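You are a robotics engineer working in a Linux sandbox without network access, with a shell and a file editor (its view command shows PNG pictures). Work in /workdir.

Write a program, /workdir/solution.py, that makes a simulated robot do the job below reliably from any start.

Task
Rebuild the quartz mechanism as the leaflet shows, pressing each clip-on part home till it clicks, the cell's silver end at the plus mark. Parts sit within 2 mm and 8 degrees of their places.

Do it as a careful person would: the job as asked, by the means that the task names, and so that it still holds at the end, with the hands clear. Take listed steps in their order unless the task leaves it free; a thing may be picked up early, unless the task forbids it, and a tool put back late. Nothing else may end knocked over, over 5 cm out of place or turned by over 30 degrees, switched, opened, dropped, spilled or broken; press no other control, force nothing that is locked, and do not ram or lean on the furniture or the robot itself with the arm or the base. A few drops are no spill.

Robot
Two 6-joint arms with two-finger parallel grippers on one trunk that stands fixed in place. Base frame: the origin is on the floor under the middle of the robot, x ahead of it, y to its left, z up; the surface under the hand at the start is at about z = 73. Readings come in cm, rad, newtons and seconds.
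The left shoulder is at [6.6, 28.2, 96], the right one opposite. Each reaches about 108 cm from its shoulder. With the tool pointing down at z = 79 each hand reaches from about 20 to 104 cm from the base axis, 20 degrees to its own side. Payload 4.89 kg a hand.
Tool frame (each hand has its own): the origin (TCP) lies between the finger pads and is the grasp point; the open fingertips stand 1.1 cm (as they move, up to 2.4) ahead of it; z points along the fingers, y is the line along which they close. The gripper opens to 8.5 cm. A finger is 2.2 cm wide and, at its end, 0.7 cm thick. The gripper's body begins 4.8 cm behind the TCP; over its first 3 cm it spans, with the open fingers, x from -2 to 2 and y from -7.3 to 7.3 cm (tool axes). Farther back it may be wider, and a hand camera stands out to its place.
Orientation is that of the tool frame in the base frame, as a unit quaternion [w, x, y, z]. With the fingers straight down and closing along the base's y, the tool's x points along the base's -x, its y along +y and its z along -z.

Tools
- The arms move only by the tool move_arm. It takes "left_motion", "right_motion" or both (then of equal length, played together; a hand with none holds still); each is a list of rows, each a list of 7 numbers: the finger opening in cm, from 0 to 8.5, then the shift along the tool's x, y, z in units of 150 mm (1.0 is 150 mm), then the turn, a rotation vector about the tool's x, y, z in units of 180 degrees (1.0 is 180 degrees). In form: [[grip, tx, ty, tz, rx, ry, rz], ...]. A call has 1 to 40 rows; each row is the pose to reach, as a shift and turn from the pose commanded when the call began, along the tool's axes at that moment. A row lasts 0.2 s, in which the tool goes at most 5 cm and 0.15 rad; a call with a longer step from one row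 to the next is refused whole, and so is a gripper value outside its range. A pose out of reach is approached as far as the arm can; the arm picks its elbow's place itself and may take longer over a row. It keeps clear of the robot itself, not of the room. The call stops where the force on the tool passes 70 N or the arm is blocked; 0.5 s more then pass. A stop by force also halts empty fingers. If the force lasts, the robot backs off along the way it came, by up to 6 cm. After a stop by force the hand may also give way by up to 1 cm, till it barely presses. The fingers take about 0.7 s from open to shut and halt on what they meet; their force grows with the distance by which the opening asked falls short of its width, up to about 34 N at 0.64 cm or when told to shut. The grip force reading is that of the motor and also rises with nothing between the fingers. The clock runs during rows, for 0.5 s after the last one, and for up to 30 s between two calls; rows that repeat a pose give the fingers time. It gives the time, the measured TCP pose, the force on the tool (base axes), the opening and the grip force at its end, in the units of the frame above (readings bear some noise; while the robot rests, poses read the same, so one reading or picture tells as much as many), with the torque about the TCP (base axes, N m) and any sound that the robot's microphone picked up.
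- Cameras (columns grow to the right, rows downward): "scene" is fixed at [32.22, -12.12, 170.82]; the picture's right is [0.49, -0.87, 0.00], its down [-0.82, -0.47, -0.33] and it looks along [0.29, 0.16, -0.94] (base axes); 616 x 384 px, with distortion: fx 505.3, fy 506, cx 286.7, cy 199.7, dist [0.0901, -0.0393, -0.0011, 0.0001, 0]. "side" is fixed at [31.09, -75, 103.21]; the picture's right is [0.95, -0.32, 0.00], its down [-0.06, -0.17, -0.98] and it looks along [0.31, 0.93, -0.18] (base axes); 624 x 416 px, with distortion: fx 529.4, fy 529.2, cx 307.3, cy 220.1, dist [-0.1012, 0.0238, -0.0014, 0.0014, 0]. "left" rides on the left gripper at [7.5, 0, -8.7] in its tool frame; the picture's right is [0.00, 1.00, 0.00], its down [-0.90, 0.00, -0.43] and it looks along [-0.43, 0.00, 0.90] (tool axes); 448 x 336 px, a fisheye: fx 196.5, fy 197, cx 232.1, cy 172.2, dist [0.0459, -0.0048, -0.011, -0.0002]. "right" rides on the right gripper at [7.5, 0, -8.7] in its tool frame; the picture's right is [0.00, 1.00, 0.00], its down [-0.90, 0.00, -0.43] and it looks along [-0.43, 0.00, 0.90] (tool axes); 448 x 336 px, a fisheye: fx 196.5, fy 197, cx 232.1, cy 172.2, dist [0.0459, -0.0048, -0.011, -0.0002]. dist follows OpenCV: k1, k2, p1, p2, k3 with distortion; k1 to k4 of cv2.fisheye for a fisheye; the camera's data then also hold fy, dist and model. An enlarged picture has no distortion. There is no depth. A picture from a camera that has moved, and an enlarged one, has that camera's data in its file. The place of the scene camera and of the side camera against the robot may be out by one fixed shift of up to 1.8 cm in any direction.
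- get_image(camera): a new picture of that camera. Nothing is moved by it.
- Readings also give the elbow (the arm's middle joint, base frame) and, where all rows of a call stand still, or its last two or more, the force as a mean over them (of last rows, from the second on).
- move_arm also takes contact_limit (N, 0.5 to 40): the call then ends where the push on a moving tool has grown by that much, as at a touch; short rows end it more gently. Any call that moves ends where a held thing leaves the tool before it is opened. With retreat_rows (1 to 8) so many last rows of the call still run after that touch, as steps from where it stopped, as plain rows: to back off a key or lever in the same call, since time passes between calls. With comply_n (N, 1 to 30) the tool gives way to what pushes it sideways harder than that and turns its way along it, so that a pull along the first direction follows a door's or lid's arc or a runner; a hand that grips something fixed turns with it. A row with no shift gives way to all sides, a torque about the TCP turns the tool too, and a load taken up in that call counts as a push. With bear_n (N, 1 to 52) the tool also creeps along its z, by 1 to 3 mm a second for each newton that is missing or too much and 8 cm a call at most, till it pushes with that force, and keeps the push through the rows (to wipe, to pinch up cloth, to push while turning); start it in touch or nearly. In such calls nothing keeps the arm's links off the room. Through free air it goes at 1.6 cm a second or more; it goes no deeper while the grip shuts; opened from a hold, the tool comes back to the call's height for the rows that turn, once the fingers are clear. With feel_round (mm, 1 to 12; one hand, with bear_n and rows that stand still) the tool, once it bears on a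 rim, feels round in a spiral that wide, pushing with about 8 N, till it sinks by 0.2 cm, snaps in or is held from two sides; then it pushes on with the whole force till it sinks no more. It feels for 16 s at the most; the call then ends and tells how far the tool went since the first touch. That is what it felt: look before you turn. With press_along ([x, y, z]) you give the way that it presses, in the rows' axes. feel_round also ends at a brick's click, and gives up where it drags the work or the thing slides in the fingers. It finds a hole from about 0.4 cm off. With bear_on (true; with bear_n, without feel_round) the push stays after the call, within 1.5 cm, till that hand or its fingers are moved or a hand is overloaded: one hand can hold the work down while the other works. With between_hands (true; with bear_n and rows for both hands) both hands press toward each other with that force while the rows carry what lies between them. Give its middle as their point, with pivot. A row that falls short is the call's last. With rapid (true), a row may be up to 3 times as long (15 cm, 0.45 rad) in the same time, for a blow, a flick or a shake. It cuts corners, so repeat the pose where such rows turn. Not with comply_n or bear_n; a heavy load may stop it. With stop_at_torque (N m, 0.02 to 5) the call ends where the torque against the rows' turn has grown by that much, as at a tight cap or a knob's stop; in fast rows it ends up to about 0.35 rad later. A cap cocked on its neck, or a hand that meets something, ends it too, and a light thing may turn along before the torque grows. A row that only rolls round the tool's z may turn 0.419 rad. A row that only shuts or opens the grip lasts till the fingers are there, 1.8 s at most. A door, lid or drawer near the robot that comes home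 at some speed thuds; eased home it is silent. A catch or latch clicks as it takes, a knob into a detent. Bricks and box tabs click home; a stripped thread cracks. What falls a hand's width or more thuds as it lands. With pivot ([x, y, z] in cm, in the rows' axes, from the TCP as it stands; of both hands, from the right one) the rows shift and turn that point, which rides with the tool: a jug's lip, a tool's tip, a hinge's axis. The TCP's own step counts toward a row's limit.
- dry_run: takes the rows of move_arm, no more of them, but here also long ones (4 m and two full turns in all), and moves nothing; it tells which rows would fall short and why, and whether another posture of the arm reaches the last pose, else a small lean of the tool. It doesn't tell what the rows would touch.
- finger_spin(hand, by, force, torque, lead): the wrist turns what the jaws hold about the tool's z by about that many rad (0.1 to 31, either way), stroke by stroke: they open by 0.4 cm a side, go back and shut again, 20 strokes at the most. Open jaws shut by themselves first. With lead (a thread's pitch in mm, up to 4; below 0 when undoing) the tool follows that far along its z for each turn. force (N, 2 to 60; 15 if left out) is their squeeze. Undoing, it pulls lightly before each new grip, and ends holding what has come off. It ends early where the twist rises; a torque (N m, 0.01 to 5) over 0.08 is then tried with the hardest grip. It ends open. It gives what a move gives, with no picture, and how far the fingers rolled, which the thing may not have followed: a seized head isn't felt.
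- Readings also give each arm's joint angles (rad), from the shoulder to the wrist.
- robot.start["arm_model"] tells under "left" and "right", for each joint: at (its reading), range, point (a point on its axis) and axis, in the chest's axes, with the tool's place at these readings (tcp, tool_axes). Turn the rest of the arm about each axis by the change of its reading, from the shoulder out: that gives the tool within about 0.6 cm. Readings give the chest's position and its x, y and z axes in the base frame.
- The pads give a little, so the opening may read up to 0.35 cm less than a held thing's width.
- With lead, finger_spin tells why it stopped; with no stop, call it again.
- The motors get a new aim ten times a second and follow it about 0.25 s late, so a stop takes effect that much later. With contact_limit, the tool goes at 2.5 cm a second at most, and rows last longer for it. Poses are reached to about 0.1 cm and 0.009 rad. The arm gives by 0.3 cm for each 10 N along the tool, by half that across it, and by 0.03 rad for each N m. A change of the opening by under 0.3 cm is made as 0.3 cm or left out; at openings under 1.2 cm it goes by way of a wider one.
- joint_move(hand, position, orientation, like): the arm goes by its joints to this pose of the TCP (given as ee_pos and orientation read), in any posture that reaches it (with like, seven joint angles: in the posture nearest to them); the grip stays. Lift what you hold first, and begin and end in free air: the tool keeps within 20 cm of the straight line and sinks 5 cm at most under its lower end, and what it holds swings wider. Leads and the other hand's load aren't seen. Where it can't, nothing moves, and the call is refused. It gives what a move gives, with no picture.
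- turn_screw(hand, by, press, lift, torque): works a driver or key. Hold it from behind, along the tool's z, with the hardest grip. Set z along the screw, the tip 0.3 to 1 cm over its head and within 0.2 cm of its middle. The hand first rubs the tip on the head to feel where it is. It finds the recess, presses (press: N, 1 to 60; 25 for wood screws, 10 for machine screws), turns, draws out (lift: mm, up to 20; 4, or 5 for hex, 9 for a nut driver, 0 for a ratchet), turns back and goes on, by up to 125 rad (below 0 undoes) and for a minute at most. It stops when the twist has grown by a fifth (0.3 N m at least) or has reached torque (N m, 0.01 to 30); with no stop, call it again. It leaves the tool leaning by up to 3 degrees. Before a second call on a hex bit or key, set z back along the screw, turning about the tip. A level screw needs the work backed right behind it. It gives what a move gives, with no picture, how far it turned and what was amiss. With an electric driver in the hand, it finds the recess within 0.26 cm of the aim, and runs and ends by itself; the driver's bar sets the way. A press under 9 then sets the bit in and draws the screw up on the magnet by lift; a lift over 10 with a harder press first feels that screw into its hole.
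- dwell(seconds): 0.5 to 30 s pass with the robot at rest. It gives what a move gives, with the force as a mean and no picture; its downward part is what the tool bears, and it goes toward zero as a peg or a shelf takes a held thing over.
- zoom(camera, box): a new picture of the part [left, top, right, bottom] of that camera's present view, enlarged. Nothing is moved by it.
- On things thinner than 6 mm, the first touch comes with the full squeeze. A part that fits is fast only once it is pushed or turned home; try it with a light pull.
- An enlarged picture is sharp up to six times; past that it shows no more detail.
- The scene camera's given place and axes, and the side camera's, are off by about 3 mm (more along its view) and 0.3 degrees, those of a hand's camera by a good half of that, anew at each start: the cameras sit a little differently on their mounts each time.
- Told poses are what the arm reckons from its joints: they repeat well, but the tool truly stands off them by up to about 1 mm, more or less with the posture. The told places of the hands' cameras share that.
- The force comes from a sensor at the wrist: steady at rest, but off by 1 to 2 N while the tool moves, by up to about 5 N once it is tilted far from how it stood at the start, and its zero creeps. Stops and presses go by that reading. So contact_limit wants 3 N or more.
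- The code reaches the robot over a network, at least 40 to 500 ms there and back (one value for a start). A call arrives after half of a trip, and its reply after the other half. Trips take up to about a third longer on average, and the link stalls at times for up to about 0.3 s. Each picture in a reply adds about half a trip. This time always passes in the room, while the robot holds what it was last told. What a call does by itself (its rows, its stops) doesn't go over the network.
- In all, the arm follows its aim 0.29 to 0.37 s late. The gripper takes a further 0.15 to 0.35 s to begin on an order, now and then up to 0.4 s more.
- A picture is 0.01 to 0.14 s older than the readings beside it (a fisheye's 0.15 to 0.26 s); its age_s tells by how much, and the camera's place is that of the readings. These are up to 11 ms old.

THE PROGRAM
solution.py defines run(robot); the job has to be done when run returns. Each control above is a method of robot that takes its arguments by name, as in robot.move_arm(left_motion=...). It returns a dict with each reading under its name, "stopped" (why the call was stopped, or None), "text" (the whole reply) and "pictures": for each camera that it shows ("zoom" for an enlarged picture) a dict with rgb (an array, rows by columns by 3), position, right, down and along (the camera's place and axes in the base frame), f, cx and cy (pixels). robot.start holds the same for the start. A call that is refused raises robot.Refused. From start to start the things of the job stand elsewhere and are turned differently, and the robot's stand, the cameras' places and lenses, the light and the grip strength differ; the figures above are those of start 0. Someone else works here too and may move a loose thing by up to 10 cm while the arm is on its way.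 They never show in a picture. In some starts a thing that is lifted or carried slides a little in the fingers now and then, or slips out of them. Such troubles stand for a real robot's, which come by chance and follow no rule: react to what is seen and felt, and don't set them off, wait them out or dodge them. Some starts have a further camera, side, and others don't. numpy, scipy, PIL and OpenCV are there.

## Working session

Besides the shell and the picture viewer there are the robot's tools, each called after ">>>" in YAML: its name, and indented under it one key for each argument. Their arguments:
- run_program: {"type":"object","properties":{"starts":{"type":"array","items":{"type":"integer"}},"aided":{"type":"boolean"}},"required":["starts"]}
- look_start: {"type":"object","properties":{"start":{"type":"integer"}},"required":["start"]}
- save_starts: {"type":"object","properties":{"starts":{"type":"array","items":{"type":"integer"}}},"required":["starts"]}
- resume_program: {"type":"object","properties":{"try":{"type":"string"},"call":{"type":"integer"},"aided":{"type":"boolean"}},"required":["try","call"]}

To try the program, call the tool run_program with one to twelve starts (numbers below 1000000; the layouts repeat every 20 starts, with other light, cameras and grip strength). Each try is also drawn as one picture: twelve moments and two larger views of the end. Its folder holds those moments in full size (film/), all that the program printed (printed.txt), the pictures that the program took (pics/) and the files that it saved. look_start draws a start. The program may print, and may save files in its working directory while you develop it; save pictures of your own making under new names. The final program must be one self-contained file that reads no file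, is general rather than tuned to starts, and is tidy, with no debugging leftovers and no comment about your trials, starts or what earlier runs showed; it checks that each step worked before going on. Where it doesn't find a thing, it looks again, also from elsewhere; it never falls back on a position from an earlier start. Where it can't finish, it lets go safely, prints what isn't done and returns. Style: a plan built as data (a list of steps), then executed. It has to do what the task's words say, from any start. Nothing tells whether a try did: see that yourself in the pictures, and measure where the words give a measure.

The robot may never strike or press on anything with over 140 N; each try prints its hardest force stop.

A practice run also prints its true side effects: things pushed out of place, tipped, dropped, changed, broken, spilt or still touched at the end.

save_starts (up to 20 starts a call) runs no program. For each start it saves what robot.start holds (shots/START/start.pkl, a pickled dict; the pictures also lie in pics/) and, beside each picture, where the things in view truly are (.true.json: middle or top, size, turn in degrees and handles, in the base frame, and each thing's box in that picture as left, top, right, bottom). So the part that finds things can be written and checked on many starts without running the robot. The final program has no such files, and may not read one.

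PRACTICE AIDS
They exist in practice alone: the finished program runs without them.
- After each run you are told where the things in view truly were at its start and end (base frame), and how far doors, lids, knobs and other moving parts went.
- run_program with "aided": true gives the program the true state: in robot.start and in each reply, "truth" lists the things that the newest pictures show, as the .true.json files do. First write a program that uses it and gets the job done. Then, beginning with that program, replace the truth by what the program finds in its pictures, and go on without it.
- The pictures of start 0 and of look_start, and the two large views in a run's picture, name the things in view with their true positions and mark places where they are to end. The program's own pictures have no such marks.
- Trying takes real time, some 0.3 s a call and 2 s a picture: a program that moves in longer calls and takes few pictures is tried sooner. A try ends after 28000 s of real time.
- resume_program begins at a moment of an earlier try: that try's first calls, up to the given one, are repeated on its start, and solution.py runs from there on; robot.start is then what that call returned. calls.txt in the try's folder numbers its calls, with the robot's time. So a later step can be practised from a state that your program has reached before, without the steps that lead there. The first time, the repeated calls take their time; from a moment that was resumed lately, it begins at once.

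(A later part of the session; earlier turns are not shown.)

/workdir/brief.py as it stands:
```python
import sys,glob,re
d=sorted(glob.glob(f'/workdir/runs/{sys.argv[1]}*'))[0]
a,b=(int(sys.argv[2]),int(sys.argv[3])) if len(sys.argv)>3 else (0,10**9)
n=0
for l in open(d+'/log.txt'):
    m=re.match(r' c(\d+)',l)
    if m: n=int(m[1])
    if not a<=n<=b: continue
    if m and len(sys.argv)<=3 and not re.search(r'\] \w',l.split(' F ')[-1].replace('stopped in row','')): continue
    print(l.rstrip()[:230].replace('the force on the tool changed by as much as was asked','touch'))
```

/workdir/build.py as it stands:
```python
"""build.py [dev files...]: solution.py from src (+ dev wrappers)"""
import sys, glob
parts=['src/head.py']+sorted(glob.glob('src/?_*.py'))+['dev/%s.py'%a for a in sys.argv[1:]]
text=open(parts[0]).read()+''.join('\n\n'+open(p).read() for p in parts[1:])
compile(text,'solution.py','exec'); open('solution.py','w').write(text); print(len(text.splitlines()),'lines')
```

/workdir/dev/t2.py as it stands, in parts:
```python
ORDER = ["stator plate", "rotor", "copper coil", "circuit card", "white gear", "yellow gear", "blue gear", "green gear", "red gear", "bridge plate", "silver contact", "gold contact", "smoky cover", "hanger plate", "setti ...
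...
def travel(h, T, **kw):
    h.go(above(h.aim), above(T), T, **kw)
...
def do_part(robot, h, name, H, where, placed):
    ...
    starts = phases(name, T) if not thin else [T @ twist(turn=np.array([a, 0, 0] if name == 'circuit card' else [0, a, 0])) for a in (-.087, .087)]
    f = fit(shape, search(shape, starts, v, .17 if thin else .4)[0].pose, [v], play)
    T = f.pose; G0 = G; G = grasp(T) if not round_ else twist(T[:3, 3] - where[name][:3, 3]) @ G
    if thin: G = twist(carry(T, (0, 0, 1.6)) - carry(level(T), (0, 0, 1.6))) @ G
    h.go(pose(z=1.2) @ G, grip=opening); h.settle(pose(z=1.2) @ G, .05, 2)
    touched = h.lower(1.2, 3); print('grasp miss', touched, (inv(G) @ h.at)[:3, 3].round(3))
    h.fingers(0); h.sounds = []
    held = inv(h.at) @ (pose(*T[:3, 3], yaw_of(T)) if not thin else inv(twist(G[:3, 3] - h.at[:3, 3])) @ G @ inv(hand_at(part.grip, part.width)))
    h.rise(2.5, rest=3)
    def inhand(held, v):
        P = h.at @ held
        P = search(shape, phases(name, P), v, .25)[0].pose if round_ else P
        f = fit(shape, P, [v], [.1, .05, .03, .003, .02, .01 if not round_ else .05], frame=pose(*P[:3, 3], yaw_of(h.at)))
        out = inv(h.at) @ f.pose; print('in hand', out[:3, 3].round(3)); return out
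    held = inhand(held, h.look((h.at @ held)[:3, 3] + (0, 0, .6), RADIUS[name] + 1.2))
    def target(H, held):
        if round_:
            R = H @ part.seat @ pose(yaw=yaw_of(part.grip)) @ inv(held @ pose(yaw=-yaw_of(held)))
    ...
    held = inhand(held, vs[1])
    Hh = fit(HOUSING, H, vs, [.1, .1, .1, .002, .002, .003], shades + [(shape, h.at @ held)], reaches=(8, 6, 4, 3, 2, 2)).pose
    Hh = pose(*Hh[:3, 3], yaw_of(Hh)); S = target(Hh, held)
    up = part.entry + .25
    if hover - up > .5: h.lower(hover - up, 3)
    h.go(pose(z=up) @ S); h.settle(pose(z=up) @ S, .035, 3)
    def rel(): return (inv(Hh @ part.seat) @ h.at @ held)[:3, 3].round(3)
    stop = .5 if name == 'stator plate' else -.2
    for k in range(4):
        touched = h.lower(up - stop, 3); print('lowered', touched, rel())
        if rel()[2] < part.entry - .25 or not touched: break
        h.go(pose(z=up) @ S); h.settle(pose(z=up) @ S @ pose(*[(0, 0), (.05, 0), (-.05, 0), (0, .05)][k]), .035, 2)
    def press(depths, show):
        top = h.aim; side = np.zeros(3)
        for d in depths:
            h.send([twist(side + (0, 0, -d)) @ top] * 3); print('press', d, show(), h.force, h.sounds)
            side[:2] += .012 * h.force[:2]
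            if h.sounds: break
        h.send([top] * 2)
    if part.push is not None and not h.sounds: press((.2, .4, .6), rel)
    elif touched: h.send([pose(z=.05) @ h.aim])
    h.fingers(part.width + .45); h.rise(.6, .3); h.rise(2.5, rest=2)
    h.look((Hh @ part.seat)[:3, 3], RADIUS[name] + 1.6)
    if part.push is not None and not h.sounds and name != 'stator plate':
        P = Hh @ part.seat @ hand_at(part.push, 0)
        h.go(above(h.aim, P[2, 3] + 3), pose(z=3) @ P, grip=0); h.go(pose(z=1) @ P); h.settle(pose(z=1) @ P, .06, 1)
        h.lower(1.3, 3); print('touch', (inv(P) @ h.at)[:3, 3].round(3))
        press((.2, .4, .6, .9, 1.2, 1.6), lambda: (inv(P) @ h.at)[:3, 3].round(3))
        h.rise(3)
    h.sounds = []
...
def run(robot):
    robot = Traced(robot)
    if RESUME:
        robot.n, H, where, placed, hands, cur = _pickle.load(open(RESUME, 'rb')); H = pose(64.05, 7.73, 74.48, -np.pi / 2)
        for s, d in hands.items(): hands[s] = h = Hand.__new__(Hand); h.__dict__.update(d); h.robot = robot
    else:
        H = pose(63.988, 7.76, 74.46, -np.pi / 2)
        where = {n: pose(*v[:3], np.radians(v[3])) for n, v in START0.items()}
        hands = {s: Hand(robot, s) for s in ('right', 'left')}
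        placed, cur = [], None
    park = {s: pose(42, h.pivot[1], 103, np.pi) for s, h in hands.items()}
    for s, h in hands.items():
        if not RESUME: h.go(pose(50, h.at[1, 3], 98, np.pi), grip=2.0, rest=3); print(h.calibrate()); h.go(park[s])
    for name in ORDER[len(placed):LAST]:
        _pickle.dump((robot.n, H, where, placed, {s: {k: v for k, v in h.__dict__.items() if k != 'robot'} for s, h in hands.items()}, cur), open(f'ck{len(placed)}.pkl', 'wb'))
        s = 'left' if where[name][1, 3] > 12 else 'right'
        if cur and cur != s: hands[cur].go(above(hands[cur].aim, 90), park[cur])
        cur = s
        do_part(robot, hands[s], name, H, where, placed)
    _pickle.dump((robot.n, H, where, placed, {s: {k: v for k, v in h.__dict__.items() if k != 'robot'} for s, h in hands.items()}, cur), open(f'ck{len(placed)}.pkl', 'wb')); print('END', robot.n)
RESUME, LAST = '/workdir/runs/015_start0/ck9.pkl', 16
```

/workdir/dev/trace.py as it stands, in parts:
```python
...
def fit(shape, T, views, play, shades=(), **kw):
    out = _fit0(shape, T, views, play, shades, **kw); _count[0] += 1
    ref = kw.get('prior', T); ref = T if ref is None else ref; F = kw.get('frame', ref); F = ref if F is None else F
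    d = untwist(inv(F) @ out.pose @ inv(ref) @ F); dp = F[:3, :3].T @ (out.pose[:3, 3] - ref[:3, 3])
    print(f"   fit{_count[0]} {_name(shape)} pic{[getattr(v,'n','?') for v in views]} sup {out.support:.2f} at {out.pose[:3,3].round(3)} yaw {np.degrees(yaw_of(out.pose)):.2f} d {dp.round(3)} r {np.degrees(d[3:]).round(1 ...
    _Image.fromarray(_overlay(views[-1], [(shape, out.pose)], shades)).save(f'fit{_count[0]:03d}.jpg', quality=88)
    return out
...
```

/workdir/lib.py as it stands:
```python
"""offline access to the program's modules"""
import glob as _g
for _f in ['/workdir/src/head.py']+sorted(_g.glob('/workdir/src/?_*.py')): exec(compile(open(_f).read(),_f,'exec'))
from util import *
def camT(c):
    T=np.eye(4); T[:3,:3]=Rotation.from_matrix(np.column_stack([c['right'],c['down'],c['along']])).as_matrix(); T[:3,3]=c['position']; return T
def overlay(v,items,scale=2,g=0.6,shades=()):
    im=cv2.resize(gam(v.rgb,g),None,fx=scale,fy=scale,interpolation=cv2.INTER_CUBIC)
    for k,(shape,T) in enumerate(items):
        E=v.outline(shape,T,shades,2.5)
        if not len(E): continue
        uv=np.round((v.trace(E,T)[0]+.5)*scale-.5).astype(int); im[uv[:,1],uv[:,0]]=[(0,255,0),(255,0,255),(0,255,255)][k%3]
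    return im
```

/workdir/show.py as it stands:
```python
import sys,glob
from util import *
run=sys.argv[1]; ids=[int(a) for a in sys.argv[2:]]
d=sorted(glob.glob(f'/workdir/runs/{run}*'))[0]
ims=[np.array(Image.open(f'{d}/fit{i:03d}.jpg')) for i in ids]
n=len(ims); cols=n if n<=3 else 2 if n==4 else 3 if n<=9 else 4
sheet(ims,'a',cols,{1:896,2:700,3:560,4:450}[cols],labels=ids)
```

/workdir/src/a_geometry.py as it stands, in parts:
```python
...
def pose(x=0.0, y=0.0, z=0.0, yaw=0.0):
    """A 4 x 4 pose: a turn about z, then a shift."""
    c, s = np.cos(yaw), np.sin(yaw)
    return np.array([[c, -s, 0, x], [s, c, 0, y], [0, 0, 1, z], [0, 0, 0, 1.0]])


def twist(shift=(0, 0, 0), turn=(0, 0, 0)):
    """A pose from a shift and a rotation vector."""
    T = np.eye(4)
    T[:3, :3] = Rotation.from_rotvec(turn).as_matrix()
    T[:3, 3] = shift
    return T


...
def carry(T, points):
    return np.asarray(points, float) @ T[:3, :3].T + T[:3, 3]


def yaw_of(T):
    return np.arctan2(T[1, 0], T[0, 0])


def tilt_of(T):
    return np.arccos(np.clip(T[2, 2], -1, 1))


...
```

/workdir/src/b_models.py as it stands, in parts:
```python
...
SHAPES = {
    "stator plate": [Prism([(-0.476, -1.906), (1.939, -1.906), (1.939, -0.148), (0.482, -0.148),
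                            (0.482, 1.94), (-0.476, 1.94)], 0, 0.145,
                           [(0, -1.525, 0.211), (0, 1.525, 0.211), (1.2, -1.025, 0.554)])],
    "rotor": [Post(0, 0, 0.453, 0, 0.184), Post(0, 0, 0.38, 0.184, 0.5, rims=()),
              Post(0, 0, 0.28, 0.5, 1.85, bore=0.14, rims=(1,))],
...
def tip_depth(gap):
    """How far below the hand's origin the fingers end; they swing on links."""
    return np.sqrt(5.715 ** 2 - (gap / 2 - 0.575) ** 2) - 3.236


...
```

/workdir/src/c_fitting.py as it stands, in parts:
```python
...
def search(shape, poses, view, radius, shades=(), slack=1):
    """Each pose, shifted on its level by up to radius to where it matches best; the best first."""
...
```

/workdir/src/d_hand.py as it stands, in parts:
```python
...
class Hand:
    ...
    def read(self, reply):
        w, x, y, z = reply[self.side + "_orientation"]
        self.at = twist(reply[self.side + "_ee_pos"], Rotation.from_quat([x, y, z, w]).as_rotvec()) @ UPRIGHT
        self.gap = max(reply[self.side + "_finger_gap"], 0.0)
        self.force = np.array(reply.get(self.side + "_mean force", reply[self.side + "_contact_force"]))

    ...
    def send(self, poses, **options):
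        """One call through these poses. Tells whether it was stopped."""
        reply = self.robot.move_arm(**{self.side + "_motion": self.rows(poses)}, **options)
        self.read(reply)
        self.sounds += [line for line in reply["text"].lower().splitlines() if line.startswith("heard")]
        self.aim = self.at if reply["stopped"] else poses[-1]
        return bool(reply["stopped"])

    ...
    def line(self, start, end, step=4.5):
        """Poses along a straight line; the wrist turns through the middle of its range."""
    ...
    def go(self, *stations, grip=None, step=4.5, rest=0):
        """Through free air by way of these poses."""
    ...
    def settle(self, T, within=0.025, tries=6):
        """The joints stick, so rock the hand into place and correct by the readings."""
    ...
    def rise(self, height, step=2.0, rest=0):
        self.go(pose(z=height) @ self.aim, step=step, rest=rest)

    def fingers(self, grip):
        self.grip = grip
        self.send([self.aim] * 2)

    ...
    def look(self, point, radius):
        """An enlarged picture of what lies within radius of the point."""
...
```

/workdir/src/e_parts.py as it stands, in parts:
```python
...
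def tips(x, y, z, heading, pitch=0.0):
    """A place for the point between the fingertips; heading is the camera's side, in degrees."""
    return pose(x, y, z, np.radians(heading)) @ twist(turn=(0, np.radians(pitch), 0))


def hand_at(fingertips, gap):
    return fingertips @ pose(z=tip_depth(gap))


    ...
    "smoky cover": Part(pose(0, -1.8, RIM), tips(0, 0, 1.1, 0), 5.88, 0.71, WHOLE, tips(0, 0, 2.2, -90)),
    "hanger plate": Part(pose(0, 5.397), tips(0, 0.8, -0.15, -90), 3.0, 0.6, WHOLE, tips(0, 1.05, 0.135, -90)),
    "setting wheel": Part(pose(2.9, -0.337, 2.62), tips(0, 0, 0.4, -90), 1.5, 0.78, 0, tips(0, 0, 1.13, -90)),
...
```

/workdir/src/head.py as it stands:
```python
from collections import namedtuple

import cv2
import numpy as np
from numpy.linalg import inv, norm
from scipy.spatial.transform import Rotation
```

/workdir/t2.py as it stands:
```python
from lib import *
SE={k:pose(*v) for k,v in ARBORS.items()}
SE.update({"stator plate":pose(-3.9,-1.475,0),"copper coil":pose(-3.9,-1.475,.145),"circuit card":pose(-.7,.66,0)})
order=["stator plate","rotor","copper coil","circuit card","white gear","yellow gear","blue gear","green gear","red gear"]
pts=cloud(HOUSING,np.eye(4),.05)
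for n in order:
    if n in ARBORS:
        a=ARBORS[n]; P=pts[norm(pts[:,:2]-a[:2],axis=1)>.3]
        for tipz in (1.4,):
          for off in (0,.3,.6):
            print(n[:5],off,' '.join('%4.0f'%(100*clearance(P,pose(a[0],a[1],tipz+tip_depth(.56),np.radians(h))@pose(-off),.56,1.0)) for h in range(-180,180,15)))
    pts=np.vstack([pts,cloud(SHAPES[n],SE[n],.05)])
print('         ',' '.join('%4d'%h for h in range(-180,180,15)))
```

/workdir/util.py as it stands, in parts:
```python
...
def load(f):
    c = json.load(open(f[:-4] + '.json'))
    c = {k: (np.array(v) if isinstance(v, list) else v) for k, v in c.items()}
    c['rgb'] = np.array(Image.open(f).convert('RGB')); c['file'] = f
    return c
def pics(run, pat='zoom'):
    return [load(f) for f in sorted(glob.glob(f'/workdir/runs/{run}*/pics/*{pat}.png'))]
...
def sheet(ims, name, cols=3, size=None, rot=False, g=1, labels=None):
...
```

```bash
cd /workdir && python3 brief.py 016; tail -6 runs/016*/log.txt | cut -c1-250
```

```text
===== bridge plate 247
   fit1 bridge plate pic[249] sup 0.97 at [67.667 -8.409 74.861] yaw -88.93 d [ 0.018 -0.004  0.001] r [-0.  -0.   0.1]
grasp miss False [ 0.068 -0.002  0.027]
   fit2 bridge plate pic[254] sup 0.88 at [67.773 -8.417 77.327] yaw -88.40 d [-0.056  0.02   0.016] r [ 0.1 -0.3  0.5]
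in hand [-1.328 -0.589 -1.265]
   fit3 bridge plate pic[257] sup 0.82 at [61.985  7.758 77.396] yaw -89.88 d [0.007 0.005 0.008] r [0.  0.1 0.1]
in hand [-1.321 -0.584 -1.256]
   fit4 housing pic[256, 257] sup 0.82 at [64.033  7.712 74.455] yaw -89.92 d [ 0.018 -0.017 -0.025] r [-0.  -0.1  0.1]
lowered True [-0.029 -0.008  0.177]
press 0.2 [-0.047  0.013  0.152] [-0.23 -0.7   4.96] []
press 0.4 [-0.059  0.037  0.127] [ 0.96 -0.49  8.26] []
press 0.6 [-0.069  0.053  0.103] [-1.48 -2.47 11.53] []
touch [ 0.034 -0.061  0.124]
press 0.2 [ 0.024 -0.061  0.104] [-0.17 -0.13  4.83] []
press 0.4 [ 0.004 -0.081  0.084] [-0.99 -0.71  8.87] []
press 0.6 [ 0.004 -0.081  0.074] [-0.43 -0.46 12.61] []
press 0.9 [ 0.024 -0.041  0.064] [-2.06  0.16 18.24] []
 c275 t532 r n3 g0.00  -> [61.76, 7.36, 79.12] gap 0.0 gf 23.8 F [-2.77, -1.98, 21.5] heard: snap
press 1.2 [ 0.024 -0.051 -0.016] [-2.77 -1.98 21.5 ] ['heard: snap']
   fit5 bridge plate pic[279] sup 0.81 at [61.988  7.733 76.406] yaw -90.15 d [0.006 0.005 0.016] r [ 0.1 -0.  -0.2]
SEATED bridge plate [-0.024  0.005  0.016  0.002 -0.001 -0.004]
===== silver contact 279
   fit6 silver contact pic[281] sup 0.77 at [ 61.92  -21.682  74.   ] yaw -88.91 d [-0.007 -0.005 -0.001] r [0.  0.2 0.1]
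grasp miss False [ 0.014  0.047 -0.039]
   fit7 silver contact pic[288] sup 0.44 at [ 61.918 -21.87   76.525] yaw -88.73 d [-0.018  0.007  0.001] r [-0.  -0.1  0.2]
in hand [ 0.275  0.022 -3.815]
   fit8 silver contact pic[291] sup 0.51 at [67.457 10.362 75.485] yaw -90.46 d [-0.007 -0.007 -0.   ] r [-0.   0.  -0.2]
in hand [ 0.268  0.015 -3.816]
   fit9 housing pic[290, 291] sup 0.79 at [64.016  7.738 74.485] yaw -90.01 d [-0.008 -0.034  0.005] r [ 0.  0. -0.]
lowered True [ 0.   -0.01  0.5 ]
lowered True [-0.02 -0.    0.5 ]
lowered True [ 0.032 -0.03   0.508]
lowered True [0.021 0.073 0.509]
press 0.2 [ 0.02 -0.03  0.55] [0.19 1.29 0.72] []
press 0.4 [ 0.01  -0.023  0.51 ] [-0.17  0.85  3.74] []
press 0.6 [ 0.    -0.013  0.51 ] [-0.78  0.39  6.54] []
touch [ 0.007 -0.02  -0.285]
press 0.2 [-0.003 -0.01  -0.485] [0.64 1.07 1.  ] []
press 0.4 [ 0.007 -0.01  -0.685] [0.63 0.54 1.25] []
press 0.6 [ 0.027 -0.03  -0.895] [0.26 0.06 1.13] []
press 0.9 [-0.023 -0.03  -1.175] [-0.03  0.88  0.46] []
press 1.2 [-0.003 -0.02  -1.325] [0.34 0.66 3.9 ] []
press 1.6 [-0.023 -0.04  -1.355] [-1.78 -0.87 11.64] []
   fit10 silver contact pic[326] sup 0.37 at [67.457 10.503 74.481] yaw -90.15 d [-0.005 -0.037 -0.004] r [ 0.  -0.  -0.1]
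SEATED silver contact [-0.073  0.09  -0.004  0.001 -0.    -0.003]
===== gold contact 326
   fit11 gold contact pic[328] sup 0.64 at [ 61.857 -17.49   73.999] yaw -88.93 d [ 0.009 -0.001 -0.   ] r [ 0.  -0.4  0.1]
grasp miss False [-0.002 -0.031 -0.03 ]
   fit12 gold contact pic[333] sup 0.17 at [ 61.866 -17.589  76.463] yaw -88.81 d [ 0.005  0.016 -0.   ] r [-0.  -0.   0.1]
in hand [ 0.29   0.038 -3.818]
   fit13 gold contact pic[336] sup 0.56 at [67.395  5.074 75.433] yaw -89.23 d [ 0.003 -0.003 -0.   ] r [0.  0.1 0.6]
in hand [ 0.293  0.035 -3.818]
   fit14 housing pic[335, 336] sup 0.79 at [64.033  7.738 74.455] yaw -89.93 d [-0.008 -0.017 -0.025] r [ 0.  -0.1  0.1]
lowered True [-0.047 -0.002  0.509]
lowered True [-0.017  0.007  0.509]
lowered True [-0.05  -0.025  0.538]
lowered True [0.034 0.04  0.537]
press 0.2 [ 0.001 -0.003  0.549] [-0.22  0.75  1.21] []
press 0.4 [-0.017  0.007  0.529] [-0.94  0.5   4.66] []
press 0.6 [-0.057  0.025  0.528] [-1.96  0.37  8.64] []
touch [-0.013 -0.04  -0.285]
press 0.2 [-0.023 -0.04  -0.485] [0.44 0.49 1.19] []
press 0.4 [-0.003 -0.05  -0.705] [-0.05  0.81  0.96] []
press 0.6 [-0.033 -0.05  -0.895] [0.48 0.32 1.38] []
press 0.9 [-0.023 -0.04  -1.195] [0.68 0.8  1.46] []
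press 1.2 [-0.043 -0.07  -1.245] [-0.55  0.07  6.42] []
press 1.6 [-0.053 -0.09  -1.295] [-2.41 -1.38 12.67] []
   fit15 gold contact pic[372] sup 0.29 at [67.297  5.055 74.458] yaw -90.11 d [0.005 0.024 0.004] r [-0.   0.1 -0.2]
SEATED gold contact [-0.005 -0.089  0.004 -0.     0.002 -0.003]
===== smoky cover 372
   fit16 smoky cover pic[374] sup 0.89 at [50.583  6.174 72.813] yaw -98.94 d [-0.037 -0.012 -0.187] r [ 0.  -0.   0.1]
grasp miss False [-0.014 -0.016  0.05 ]
   fit17 smoky cover pic[381] sup 0.86 at [50.566  6.138 75.303] yaw -98.86 d [ 0.029 -0.013 -0.01 ] r [ 0.  -0.3  0.1]
in hand [ 0.043  0.034 -3.126]
   fit18 smoky cover pic[384] sup 0.82 at [62.296  7.742 78.09 ] yaw -90.26 d [-0.005  0.002 -0.004] r [ 0.  -0.  -0.1]
in hand [ 0.037  0.036 -3.13 ]
   fit19 housing pic[383, 384] sup 0.70 at [64.101  7.76  74.488] yaw -89.95 d [-0.03   0.051  0.008] r [0. 0. 0.]
lowered True [-0.035  0.005 -0.019]
press 0.2 [-0.03   0.009 -0.039] [-0.09  0.15  4.79] []
press 0.4 [-0.046  0.024 -0.059] [-1.18 -0.49  9.03] []
press 0.6 [-0.056  0.024 -0.069] [-2.35 -1.58 13.28] []
touch [-0.039 -0.001  0.042]
press 0.2 [-0.049 -0.001  0.022] [-0.56 -0.07  5.5 ] []
press 0.4 [-0.049 -0.011  0.012] [-1.68 -0.75  9.67] []
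press 0.6 [-0.039 -0.001  0.002] [-0.4  -0.13 13.28] []
press 0.9 [-0.059 -0.031  0.002] [-1.49 -0.92 18.95] []
press 1.2 [-0.069 -0.041 -0.018] [-2.5  -1.81 23.22] []
 c404 t774 r n3 g0.00  -> [62.32, 7.77, 79.41] gap 0.0 gf 23.5 F [-5.66, -3.97, 29.26] heard: snap
press 1.6 [-0.019 -0.011 -0.118] [-5.66 -3.97 29.26] ['heard: snap']
   fit20 smoky cover pic[408] sup 0.75 at [62.27   7.821 74.841] yaw -89.95 d [-0.031  0.038 -0.037] r [ 0.2 -0.1  0. ]
SEATED smoky cover [-0.062 -0.031 -0.037  0.004 -0.001  0.   ]
===== hanger plate 408
   fit21 hanger plate pic[410] sup 0.79 at [ 67.022 -21.865  74.894] yaw -88.50 d [ 0.004 -0.02   0.034] r [-0.  -0.   0.5]
grasp miss False [-0.029 -0.023  0.123]
 c412 t790 r n9 g4.00  -> [67.79, -21.85, 78.47] gap 4.05 gf 0.0 F [-1.4, 0.1, 0.7] 
 c413 t793 r n9 g4.00  -> [67.84, -21.82, 78.46] gap 4.05 gf 0.0 F [0.1, 0.6, 0.9] 
 c414 t795 r n4 g4.00 {'contact_limit': 3} -> [67.85, -21.82, 77.27] gap 4.05 gf 0.0 F [1.0, 0.4, 1.2] 
grasp miss False [-0.029 -0.023  0.123]
 c415 t797 r n2 g0.00  -> [67.83, -21.77, 77.45] gap 0.0 gf 24.2 F [0.28, 1.25, 3.52] 
 c416 t798 r n5 g0.00  -> [67.8, -21.8, 79.62] gap 0.0 gf 25.7 F [-0.1, 0.8, 0.1] stopped in row 3 (right hand): the held thing left the tool
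```

```bash
cd /workdir && python3 show.py 016 6 7 8 11 12 13 15 21 20
```

```text
(no output)
```

View /workdir/v/a.png

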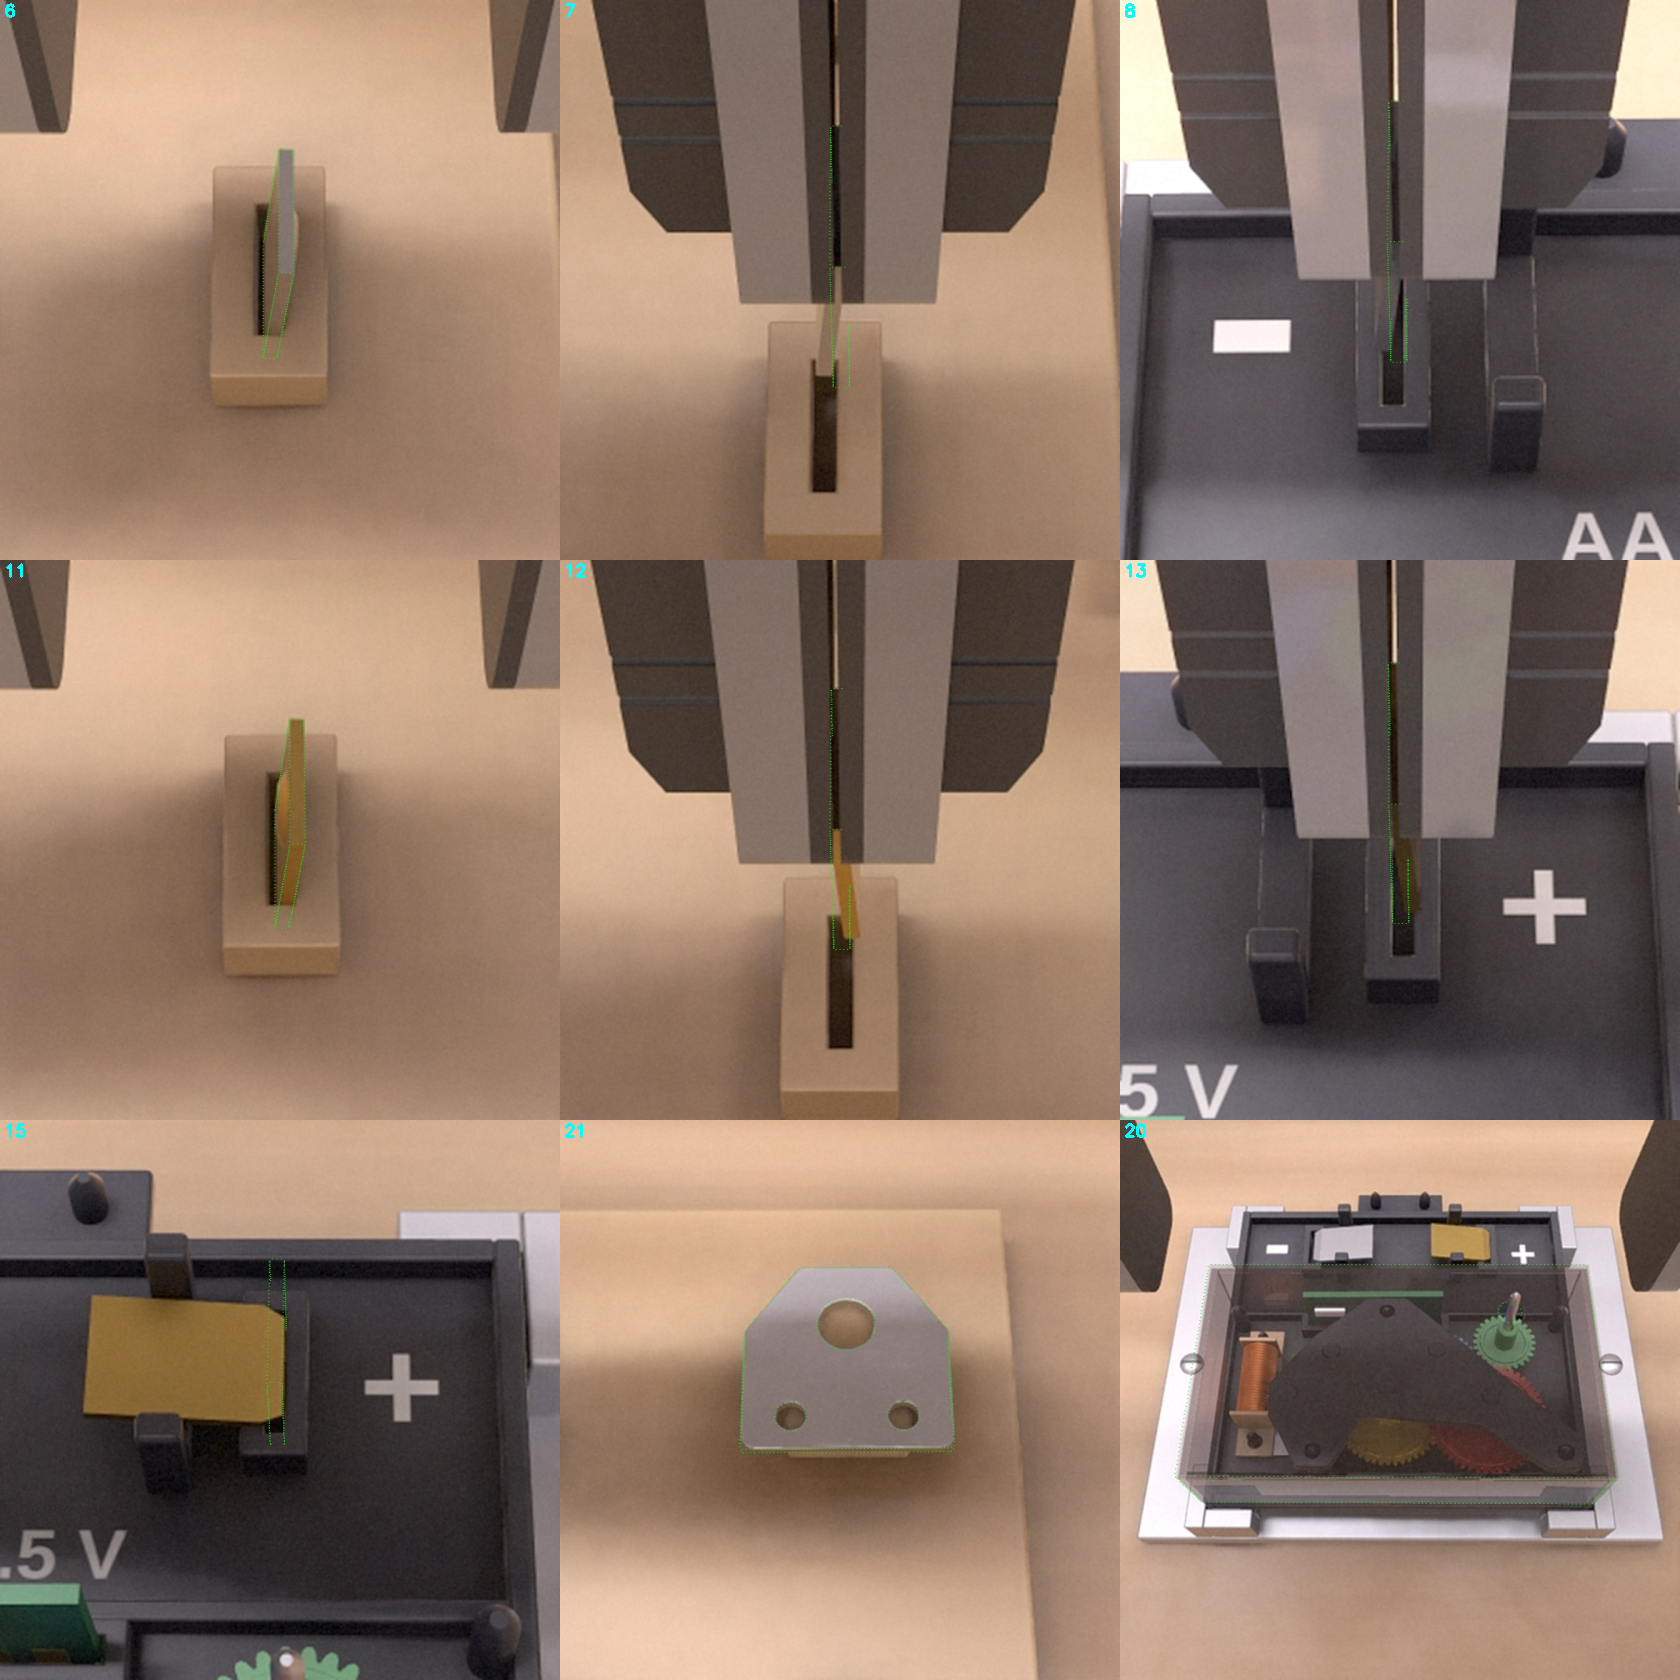

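```bash
cd /workdir
python3 - <<'E'
s=open('dev/t2.py').read()
a=s.index("    for name in ORDER[len(placed):LAST]:")
s=s[:a]+'''    h = hands['right']
    for name in ('silver contact', 'gold contact'):
        shape, T = SHAPES[name], where[name]
        G = T @ hand_at(tips(0, 0, 1.36, -90), .15)
        travel(h, pose(z=3.0) @ G, grip=3, rest=3)
        v = h.look(T[:3, 3] + (0, 0, .9), 1.5)
        T = fit(shape, search(shape, [T @ twist(turn=(0, a, 0)) for a in (-.087, .087)], v, .25)[0].pose, [v], [.3, .3, .03, .002, .1, .1]).pose
        T = pose(*carry(T, (0, 0, .33)) - (0, 0, .33), yaw_of(T))
        for head in (0, 180):
            h.go(T @ hand_at(tips(0, 0, 2.5, head), .15) @ twist(turn=(0, .3, 0)), grip=5, rest=4); h.look(T[:3, 3] + (0, 0, 1.1), 1.2)
        h.go(pose(z=2.0) @ G, grip=1.2)
        for z in (1.65, 1.55, 1.45, 1.35, 1.25, 1.15, 1.0, .85):
            G = T @ hand_at(tips(0, 0.3, z, -90), .15)
            h.go(G, grip=1.2); h.settle(G, .03, 2); h.fingers(0); print('DEPTH', name, z, (inv(G) @ h.at)[:3, 3].round(2), h.gap, h.force); h.look(T[:3, 3] + (0, 0, .9), 1.2); h.fingers(1.2)
        h.rise(3)
RESUME, LAST = '/workdir/runs/016_start0/ck10.pkl', 16
'''
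open('dev/t4.py','w').write(s)
E
python3 build.py trace t4; python3 -c "
import pickle; print(pickle.load(open('runs/016_start0/ck10.pkl','rb'))[0])"; grep -E "g0.00  ->.*gap 0\.[12]" runs/016*/log.txt | sed -n '1p;2p;30p' | cut -c1-120
```

```text
813 lines
279
 c286 t555 r n2 g0.00  -> [62.21, -21.86, 77.78] gap 0.17 gf 26.5 F [0.65, 0.7, 1.36] 
 c287 t557 r n5 g0.00  -> [62.2, -21.85, 80.34] gap 0.17 gf 27.2 F [0.14, 0.72, 0.53] 
 c350 t673 r n1 g0.00  -> [67.74, 5.04, 79.0] gap 0.17 gf 27.1 F [0.1, 0.4, 0.6] 
```

>>> resume_program:
  try: "016_start0"
  call: 279

```text
start 0: the program ran to its end; ended at 715 s after 94 calls; force stops 0; side effects: none; picture: runs/017_start0/film.png
truly, at the start (base frame, cm): stator plate middle [68.3, -16.7, 75.0], turned -89.0 degrees; copper coil middle [61.8, -6.7, 75.5], turned -89.0 degrees; rotor middle [56.8, 2.9, 73.9], turned -164.0 degrees; white gear middle [57.9, -0.3, 73.8], turned 29.0 degrees; yellow gear middle [67.0, 23.9, 73.7], turned 88.0 degrees; blue gear middle [55.5, 31.6, 75.5], turned -72.0 degrees; red gear middle [58.9, 21.1, 75.4], turned -72.0 degrees; green gear middle [51.9, 24.6, 75.4], turned -72.0 degrees; circuit card middle [61.6, -11.9, 74.9], turned -89.0 degrees; bridge plate middle [67.7, -9.0, 75.0], turned -89.0 degrees; gold contact middle [61.9, -17.5, 74.9], turned -89.0 degrees; silver contact middle [62.0, -21.8, 74.9], turned -89.0 degrees; smoky cover middle [50.6, 6.2, 74.1], turned -99.0 degrees; setting wheel middle [81.7, -17.5, 73.6], turned 29.0 degrees; hanger plate middle [68.1, -21.8, 75.0], turned -89.0 degrees; red cell middle [42.0, 6.0, 73.7], turned -36.0 degrees
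truly, at the end (base frame, cm): stator plate middle [62.6, 10.9, 74.6], turned -90.0 degrees; copper coil middle [62.5, 11.6, 75.2], turned -90.0 degrees; rotor middle [61.5, 10.4, 75.4], turned -121.0 degrees; white gear middle [62.7, 9.4, 75.6], turned -20.0 degrees; yellow gear middle [61.7, 8.0, 75.7], turned 128.0 degrees; blue gear middle [62.8, 6.8, 75.8], turned -41.0 degrees; red gear middle [61.5, 5.4, 75.9], turned -41.0 degrees; green gear middle [63.7, 4.8, 75.9], turned -141.0 degrees; circuit card middle [64.5, 8.4, 75.5], turned -90.0 degrees; bridge plate middle [62.0, 7.1, 76.6], turned -90.0 degrees; gold contact middle [61.9, -17.4, 74.9], turned -89.0 degrees; silver contact middle [62.0, -21.8, 74.9], turned -89.0 degrees; smoky cover middle [50.6, 6.2, 74.1], turned -99.0 degrees; setting wheel middle [81.7, -17.5, 73.6], turned 29.0 degrees; hanger plate middle [68.1, -21.8, 75.0], turned -89.0 degrees; red cell middle [42.0, 6.0, 73.7], turned -36.0 degrees
```

```bash
cd /workdir && python3 brief.py 017; python3 -c "
from util import *
P=pics('017'); print(len(P))
P=[P[i] for i in (1,2,3,4,5,6,7,8,9,10,12,13,15,17,19,21)]
sheet([p['rgb'] for p in P],'a',6,290,rot=True,g=.8)
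"
```

```text
   fit1 silver contact pic[281] sup 0.68 at [ 61.963 -21.701  74.   ] yaw -89.01 d [0.002 0.036 0.   ] r [ 0.   0.2 -0. ]
DEPTH silver contact 1.65 [ 0.03  0.06 -0.05] 0.0 [ 0.64 -0.1   0.96]
DEPTH silver contact 1.55 [-0.01  0.01  0.01] 0.07 [ 0.43 -0.15  0.94]
DEPTH silver contact 1.45 [0.03 0.01 0.01] 0.14 [0.4  0.37 0.83]
DEPTH silver contact 1.35 [ 0.01  0.04 -0.03] 0.17 [0.26 0.56 0.8 ]
DEPTH silver contact 1.25 [0.   0.02 0.  ] 0.17 [0.32 1.18 1.33]
DEPTH silver contact 1.15 [ 0.    0.03 -0.02] 0.2 [0.16 0.73 1.28]
DEPTH silver contact 1.0 [0.01 0.   0.01] 0.2 [0.34 0.66 1.25]
DEPTH silver contact 0.85 [ 0.03  0.01 -0.04] 0.2 [-0.26  0.94  0.95]
   fit2 gold contact pic[330] sup 0.68 at [ 61.854 -17.507  73.998] yaw -88.94 d [ 0.026 -0.004 -0.   ] r [ 0.  -0.8  0.1]
DEPTH gold contact 1.65 [-0.02 -0.01  0.05] 0.0 [0.38 0.26 1.24]
DEPTH gold contact 1.55 [-0.02  0.    0.03] 0.14 [0.51 0.19 1.11]
DEPTH gold contact 1.45 [ 0.   -0.03  0.03] 0.14 [0.81 0.51 1.34]
DEPTH gold contact 1.35 [-0.01 -0.03 -0.  ] 0.17 [0.81 1.14 1.35]
DEPTH gold contact 1.25 [-0.01 -0.05 -0.02] 0.17 [0.08 1.63 1.22]
DEPTH gold contact 1.15 [0.01 0.   0.01] 0.17 [0.58 1.37 0.61]
DEPTH gold contact 1.0 [ 0.01  0.   -0.02] 0.2 [0.81 1.11 0.46]
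DEPTH gold contact 0.85 [-0.01 -0.02  0.05] 0.2 [0.64 0.78 0.57]
23
```

View /workdir/v/a.png

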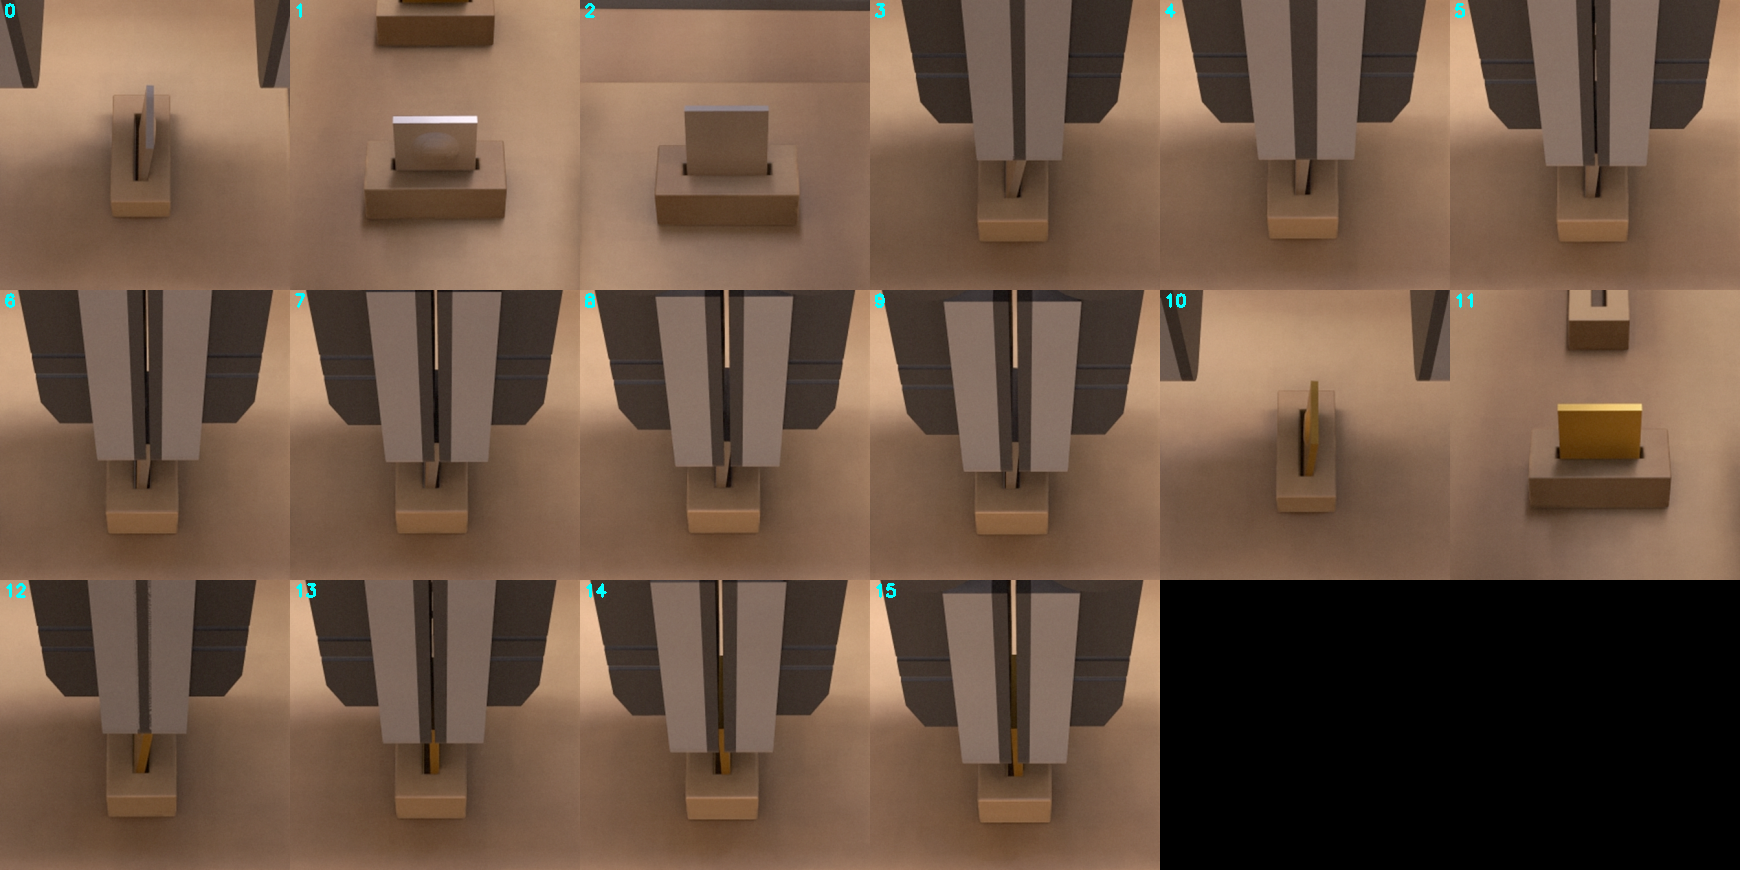

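```bash
cd /workdir
python3 - <<'E'
s=open('src/e_parts.py').read()
s=s.replace("tips(0, 0.8, -0.15, -90), 3.0","tips(0, 0.8, -0.4, -90), 3.0")
open('src/e_parts.py','w').write(s)
s=open('dev/t2.py').read()
s=s.replace("'/workdir/runs/015_start0/ck9.pkl', 16","'/workdir/runs/016_start0/ck10.pkl', 16")
s=s.replace('''    h.rise(2.5, rest=3)
''','''    if 'contact' in name: held = held @ pose(z=1.55) @ twist(turn=(0, .105 if 'silver' in name else -.105, 0)) @ pose(z=-1.55)
    h.rise(2.5, rest=3)
''')
s=s.replace('''        f = fit(shape, P, [v], [.1, .05, .03, .003, .02, .01 if not round_ else .05], frame=pose(*P[:3, 3], yaw_of(h.at)))
''','''        f = fit(shape, P, [v], [.1, .05, .03, .03 if 'contact' in name else .003, .02, .01 if not round_ else .05], frame=h.at @ pose(z=.2 - tip_depth(h.gap)))
''')
s=s.replace("print('in hand', out[:3, 3].round(3))","print('in hand', out[:3, 3].round(3), np.degrees(tilt_of(out)).round(1))")
a=s.index("    for k in range(4):\n        touched"); b=s.index("    def press(")
s=s[:a]+'''    for k, side in enumerate([0, .06, -.06, .12, -.12, 0, .18, -.18]):
        o = pose(0, side) @ np.eye(4)
        h.send([pose(z=z) @ S @ o for z in (up, up, part.entry, part.entry - .15, part.entry - .3, part.entry - .3, part.entry - .3)]); print('probe', side, rel(), h.force)
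        if rel()[2] < part.entry - .12: break
        h.send([pose(z=up) @ S @ o])
    top = h.aim; touched = True
    h.send(h.line(top, pose(z=-(part.entry - .3)) @ top, .15) + [pose(z=-(part.entry - .3)) @ top] * 2); print('down', rel(), h.force, h.sounds)
'''+s[b:]
s=s.replace("press((.2, .4, .6), rel)","press((.1, .2, .3, .4, .5, .6, .8, 1.0), rel)")
s=s.replace("h.fingers(part.width + .45)","h.fingers(h.gap + .35)")
open('dev/t2.py','w').write(s)
E
python3 build.py trace t2
```

```text
809 lines
```

>>> resume_program:
  try: "016_start0"
  call: 279

```text
start 0: the program ran to its end; ended at 1070 s after 278 calls; force stops 0; side effects: none; picture: runs/018_start0/film.png
truly, at the start (base frame, cm): stator plate middle [68.3, -16.7, 75.0], turned -89.0 degrees; copper coil middle [61.8, -6.7, 75.5], turned -89.0 degrees; rotor middle [56.8, 2.9, 73.9], turned -164.0 degrees; white gear middle [57.9, -0.3, 73.8], turned 29.0 degrees; yellow gear middle [67.0, 23.9, 73.7], turned 88.0 degrees; blue gear middle [55.5, 31.6, 75.5], turned -72.0 degrees; red gear middle [58.9, 21.1, 75.4], turned -72.0 degrees; green gear middle [51.9, 24.6, 75.4], turned -72.0 degrees; circuit card middle [61.6, -11.9, 74.9], turned -89.0 degrees; bridge plate middle [67.7, -9.0, 75.0], turned -89.0 degrees; gold contact middle [61.9, -17.5, 74.9], turned -89.0 degrees; silver contact middle [62.0, -21.8, 74.9], turned -89.0 degrees; smoky cover middle [50.6, 6.2, 74.1], turned -99.0 degrees; setting wheel middle [81.7, -17.5, 73.6], turned 29.0 degrees; hanger plate middle [68.1, -21.8, 75.0], turned -89.0 degrees; red cell middle [42.0, 6.0, 73.7], turned -36.0 degrees
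truly, at the end (base frame, cm): copper coil middle [61.4, 12.7, 75.5], turned -95.0 degrees; yellow gear middle [60.3, 9.2, 76.0], turned 121.0 degrees; blue gear middle [61.2, 7.8, 75.9], turned -44.0 degrees; red gear middle [59.8, 6.6, 76.1], turned -43.0 degrees; green gear middle [62.0, 5.8, 75.9], turned -148.0 degrees; circuit card middle [63.1, 9.4, 75.4], turned -95.0 degrees; bridge plate middle [60.5, 8.2, 76.8], turned -96.0 degrees; gold contact middle [66.0, 4.5, 74.0], turned 159.0 degrees; silver contact middle [66.1, 11.1, 75.1], turned -96.0 degrees; smoky cover middle [60.8, 8.8, 76.3], turned -95.0 degrees; setting wheel middle [65.2, 4.2, 74.9], turned -162.0 degrees; hanger plate middle [68.8, 8.2, 74.0], turned -96.0 degrees; red cell middle [67.6, 7.7, 75.2], turned -94.0 degrees; movement case middle [63.1, 8.6, 76.0], turned -95.0 degrees; leaflet middle [86.2, 11.1, 86.3], turned -86.0 degrees; wheel board middle [54.5, 25.5, 74.2], turned -72.0 degrees
```

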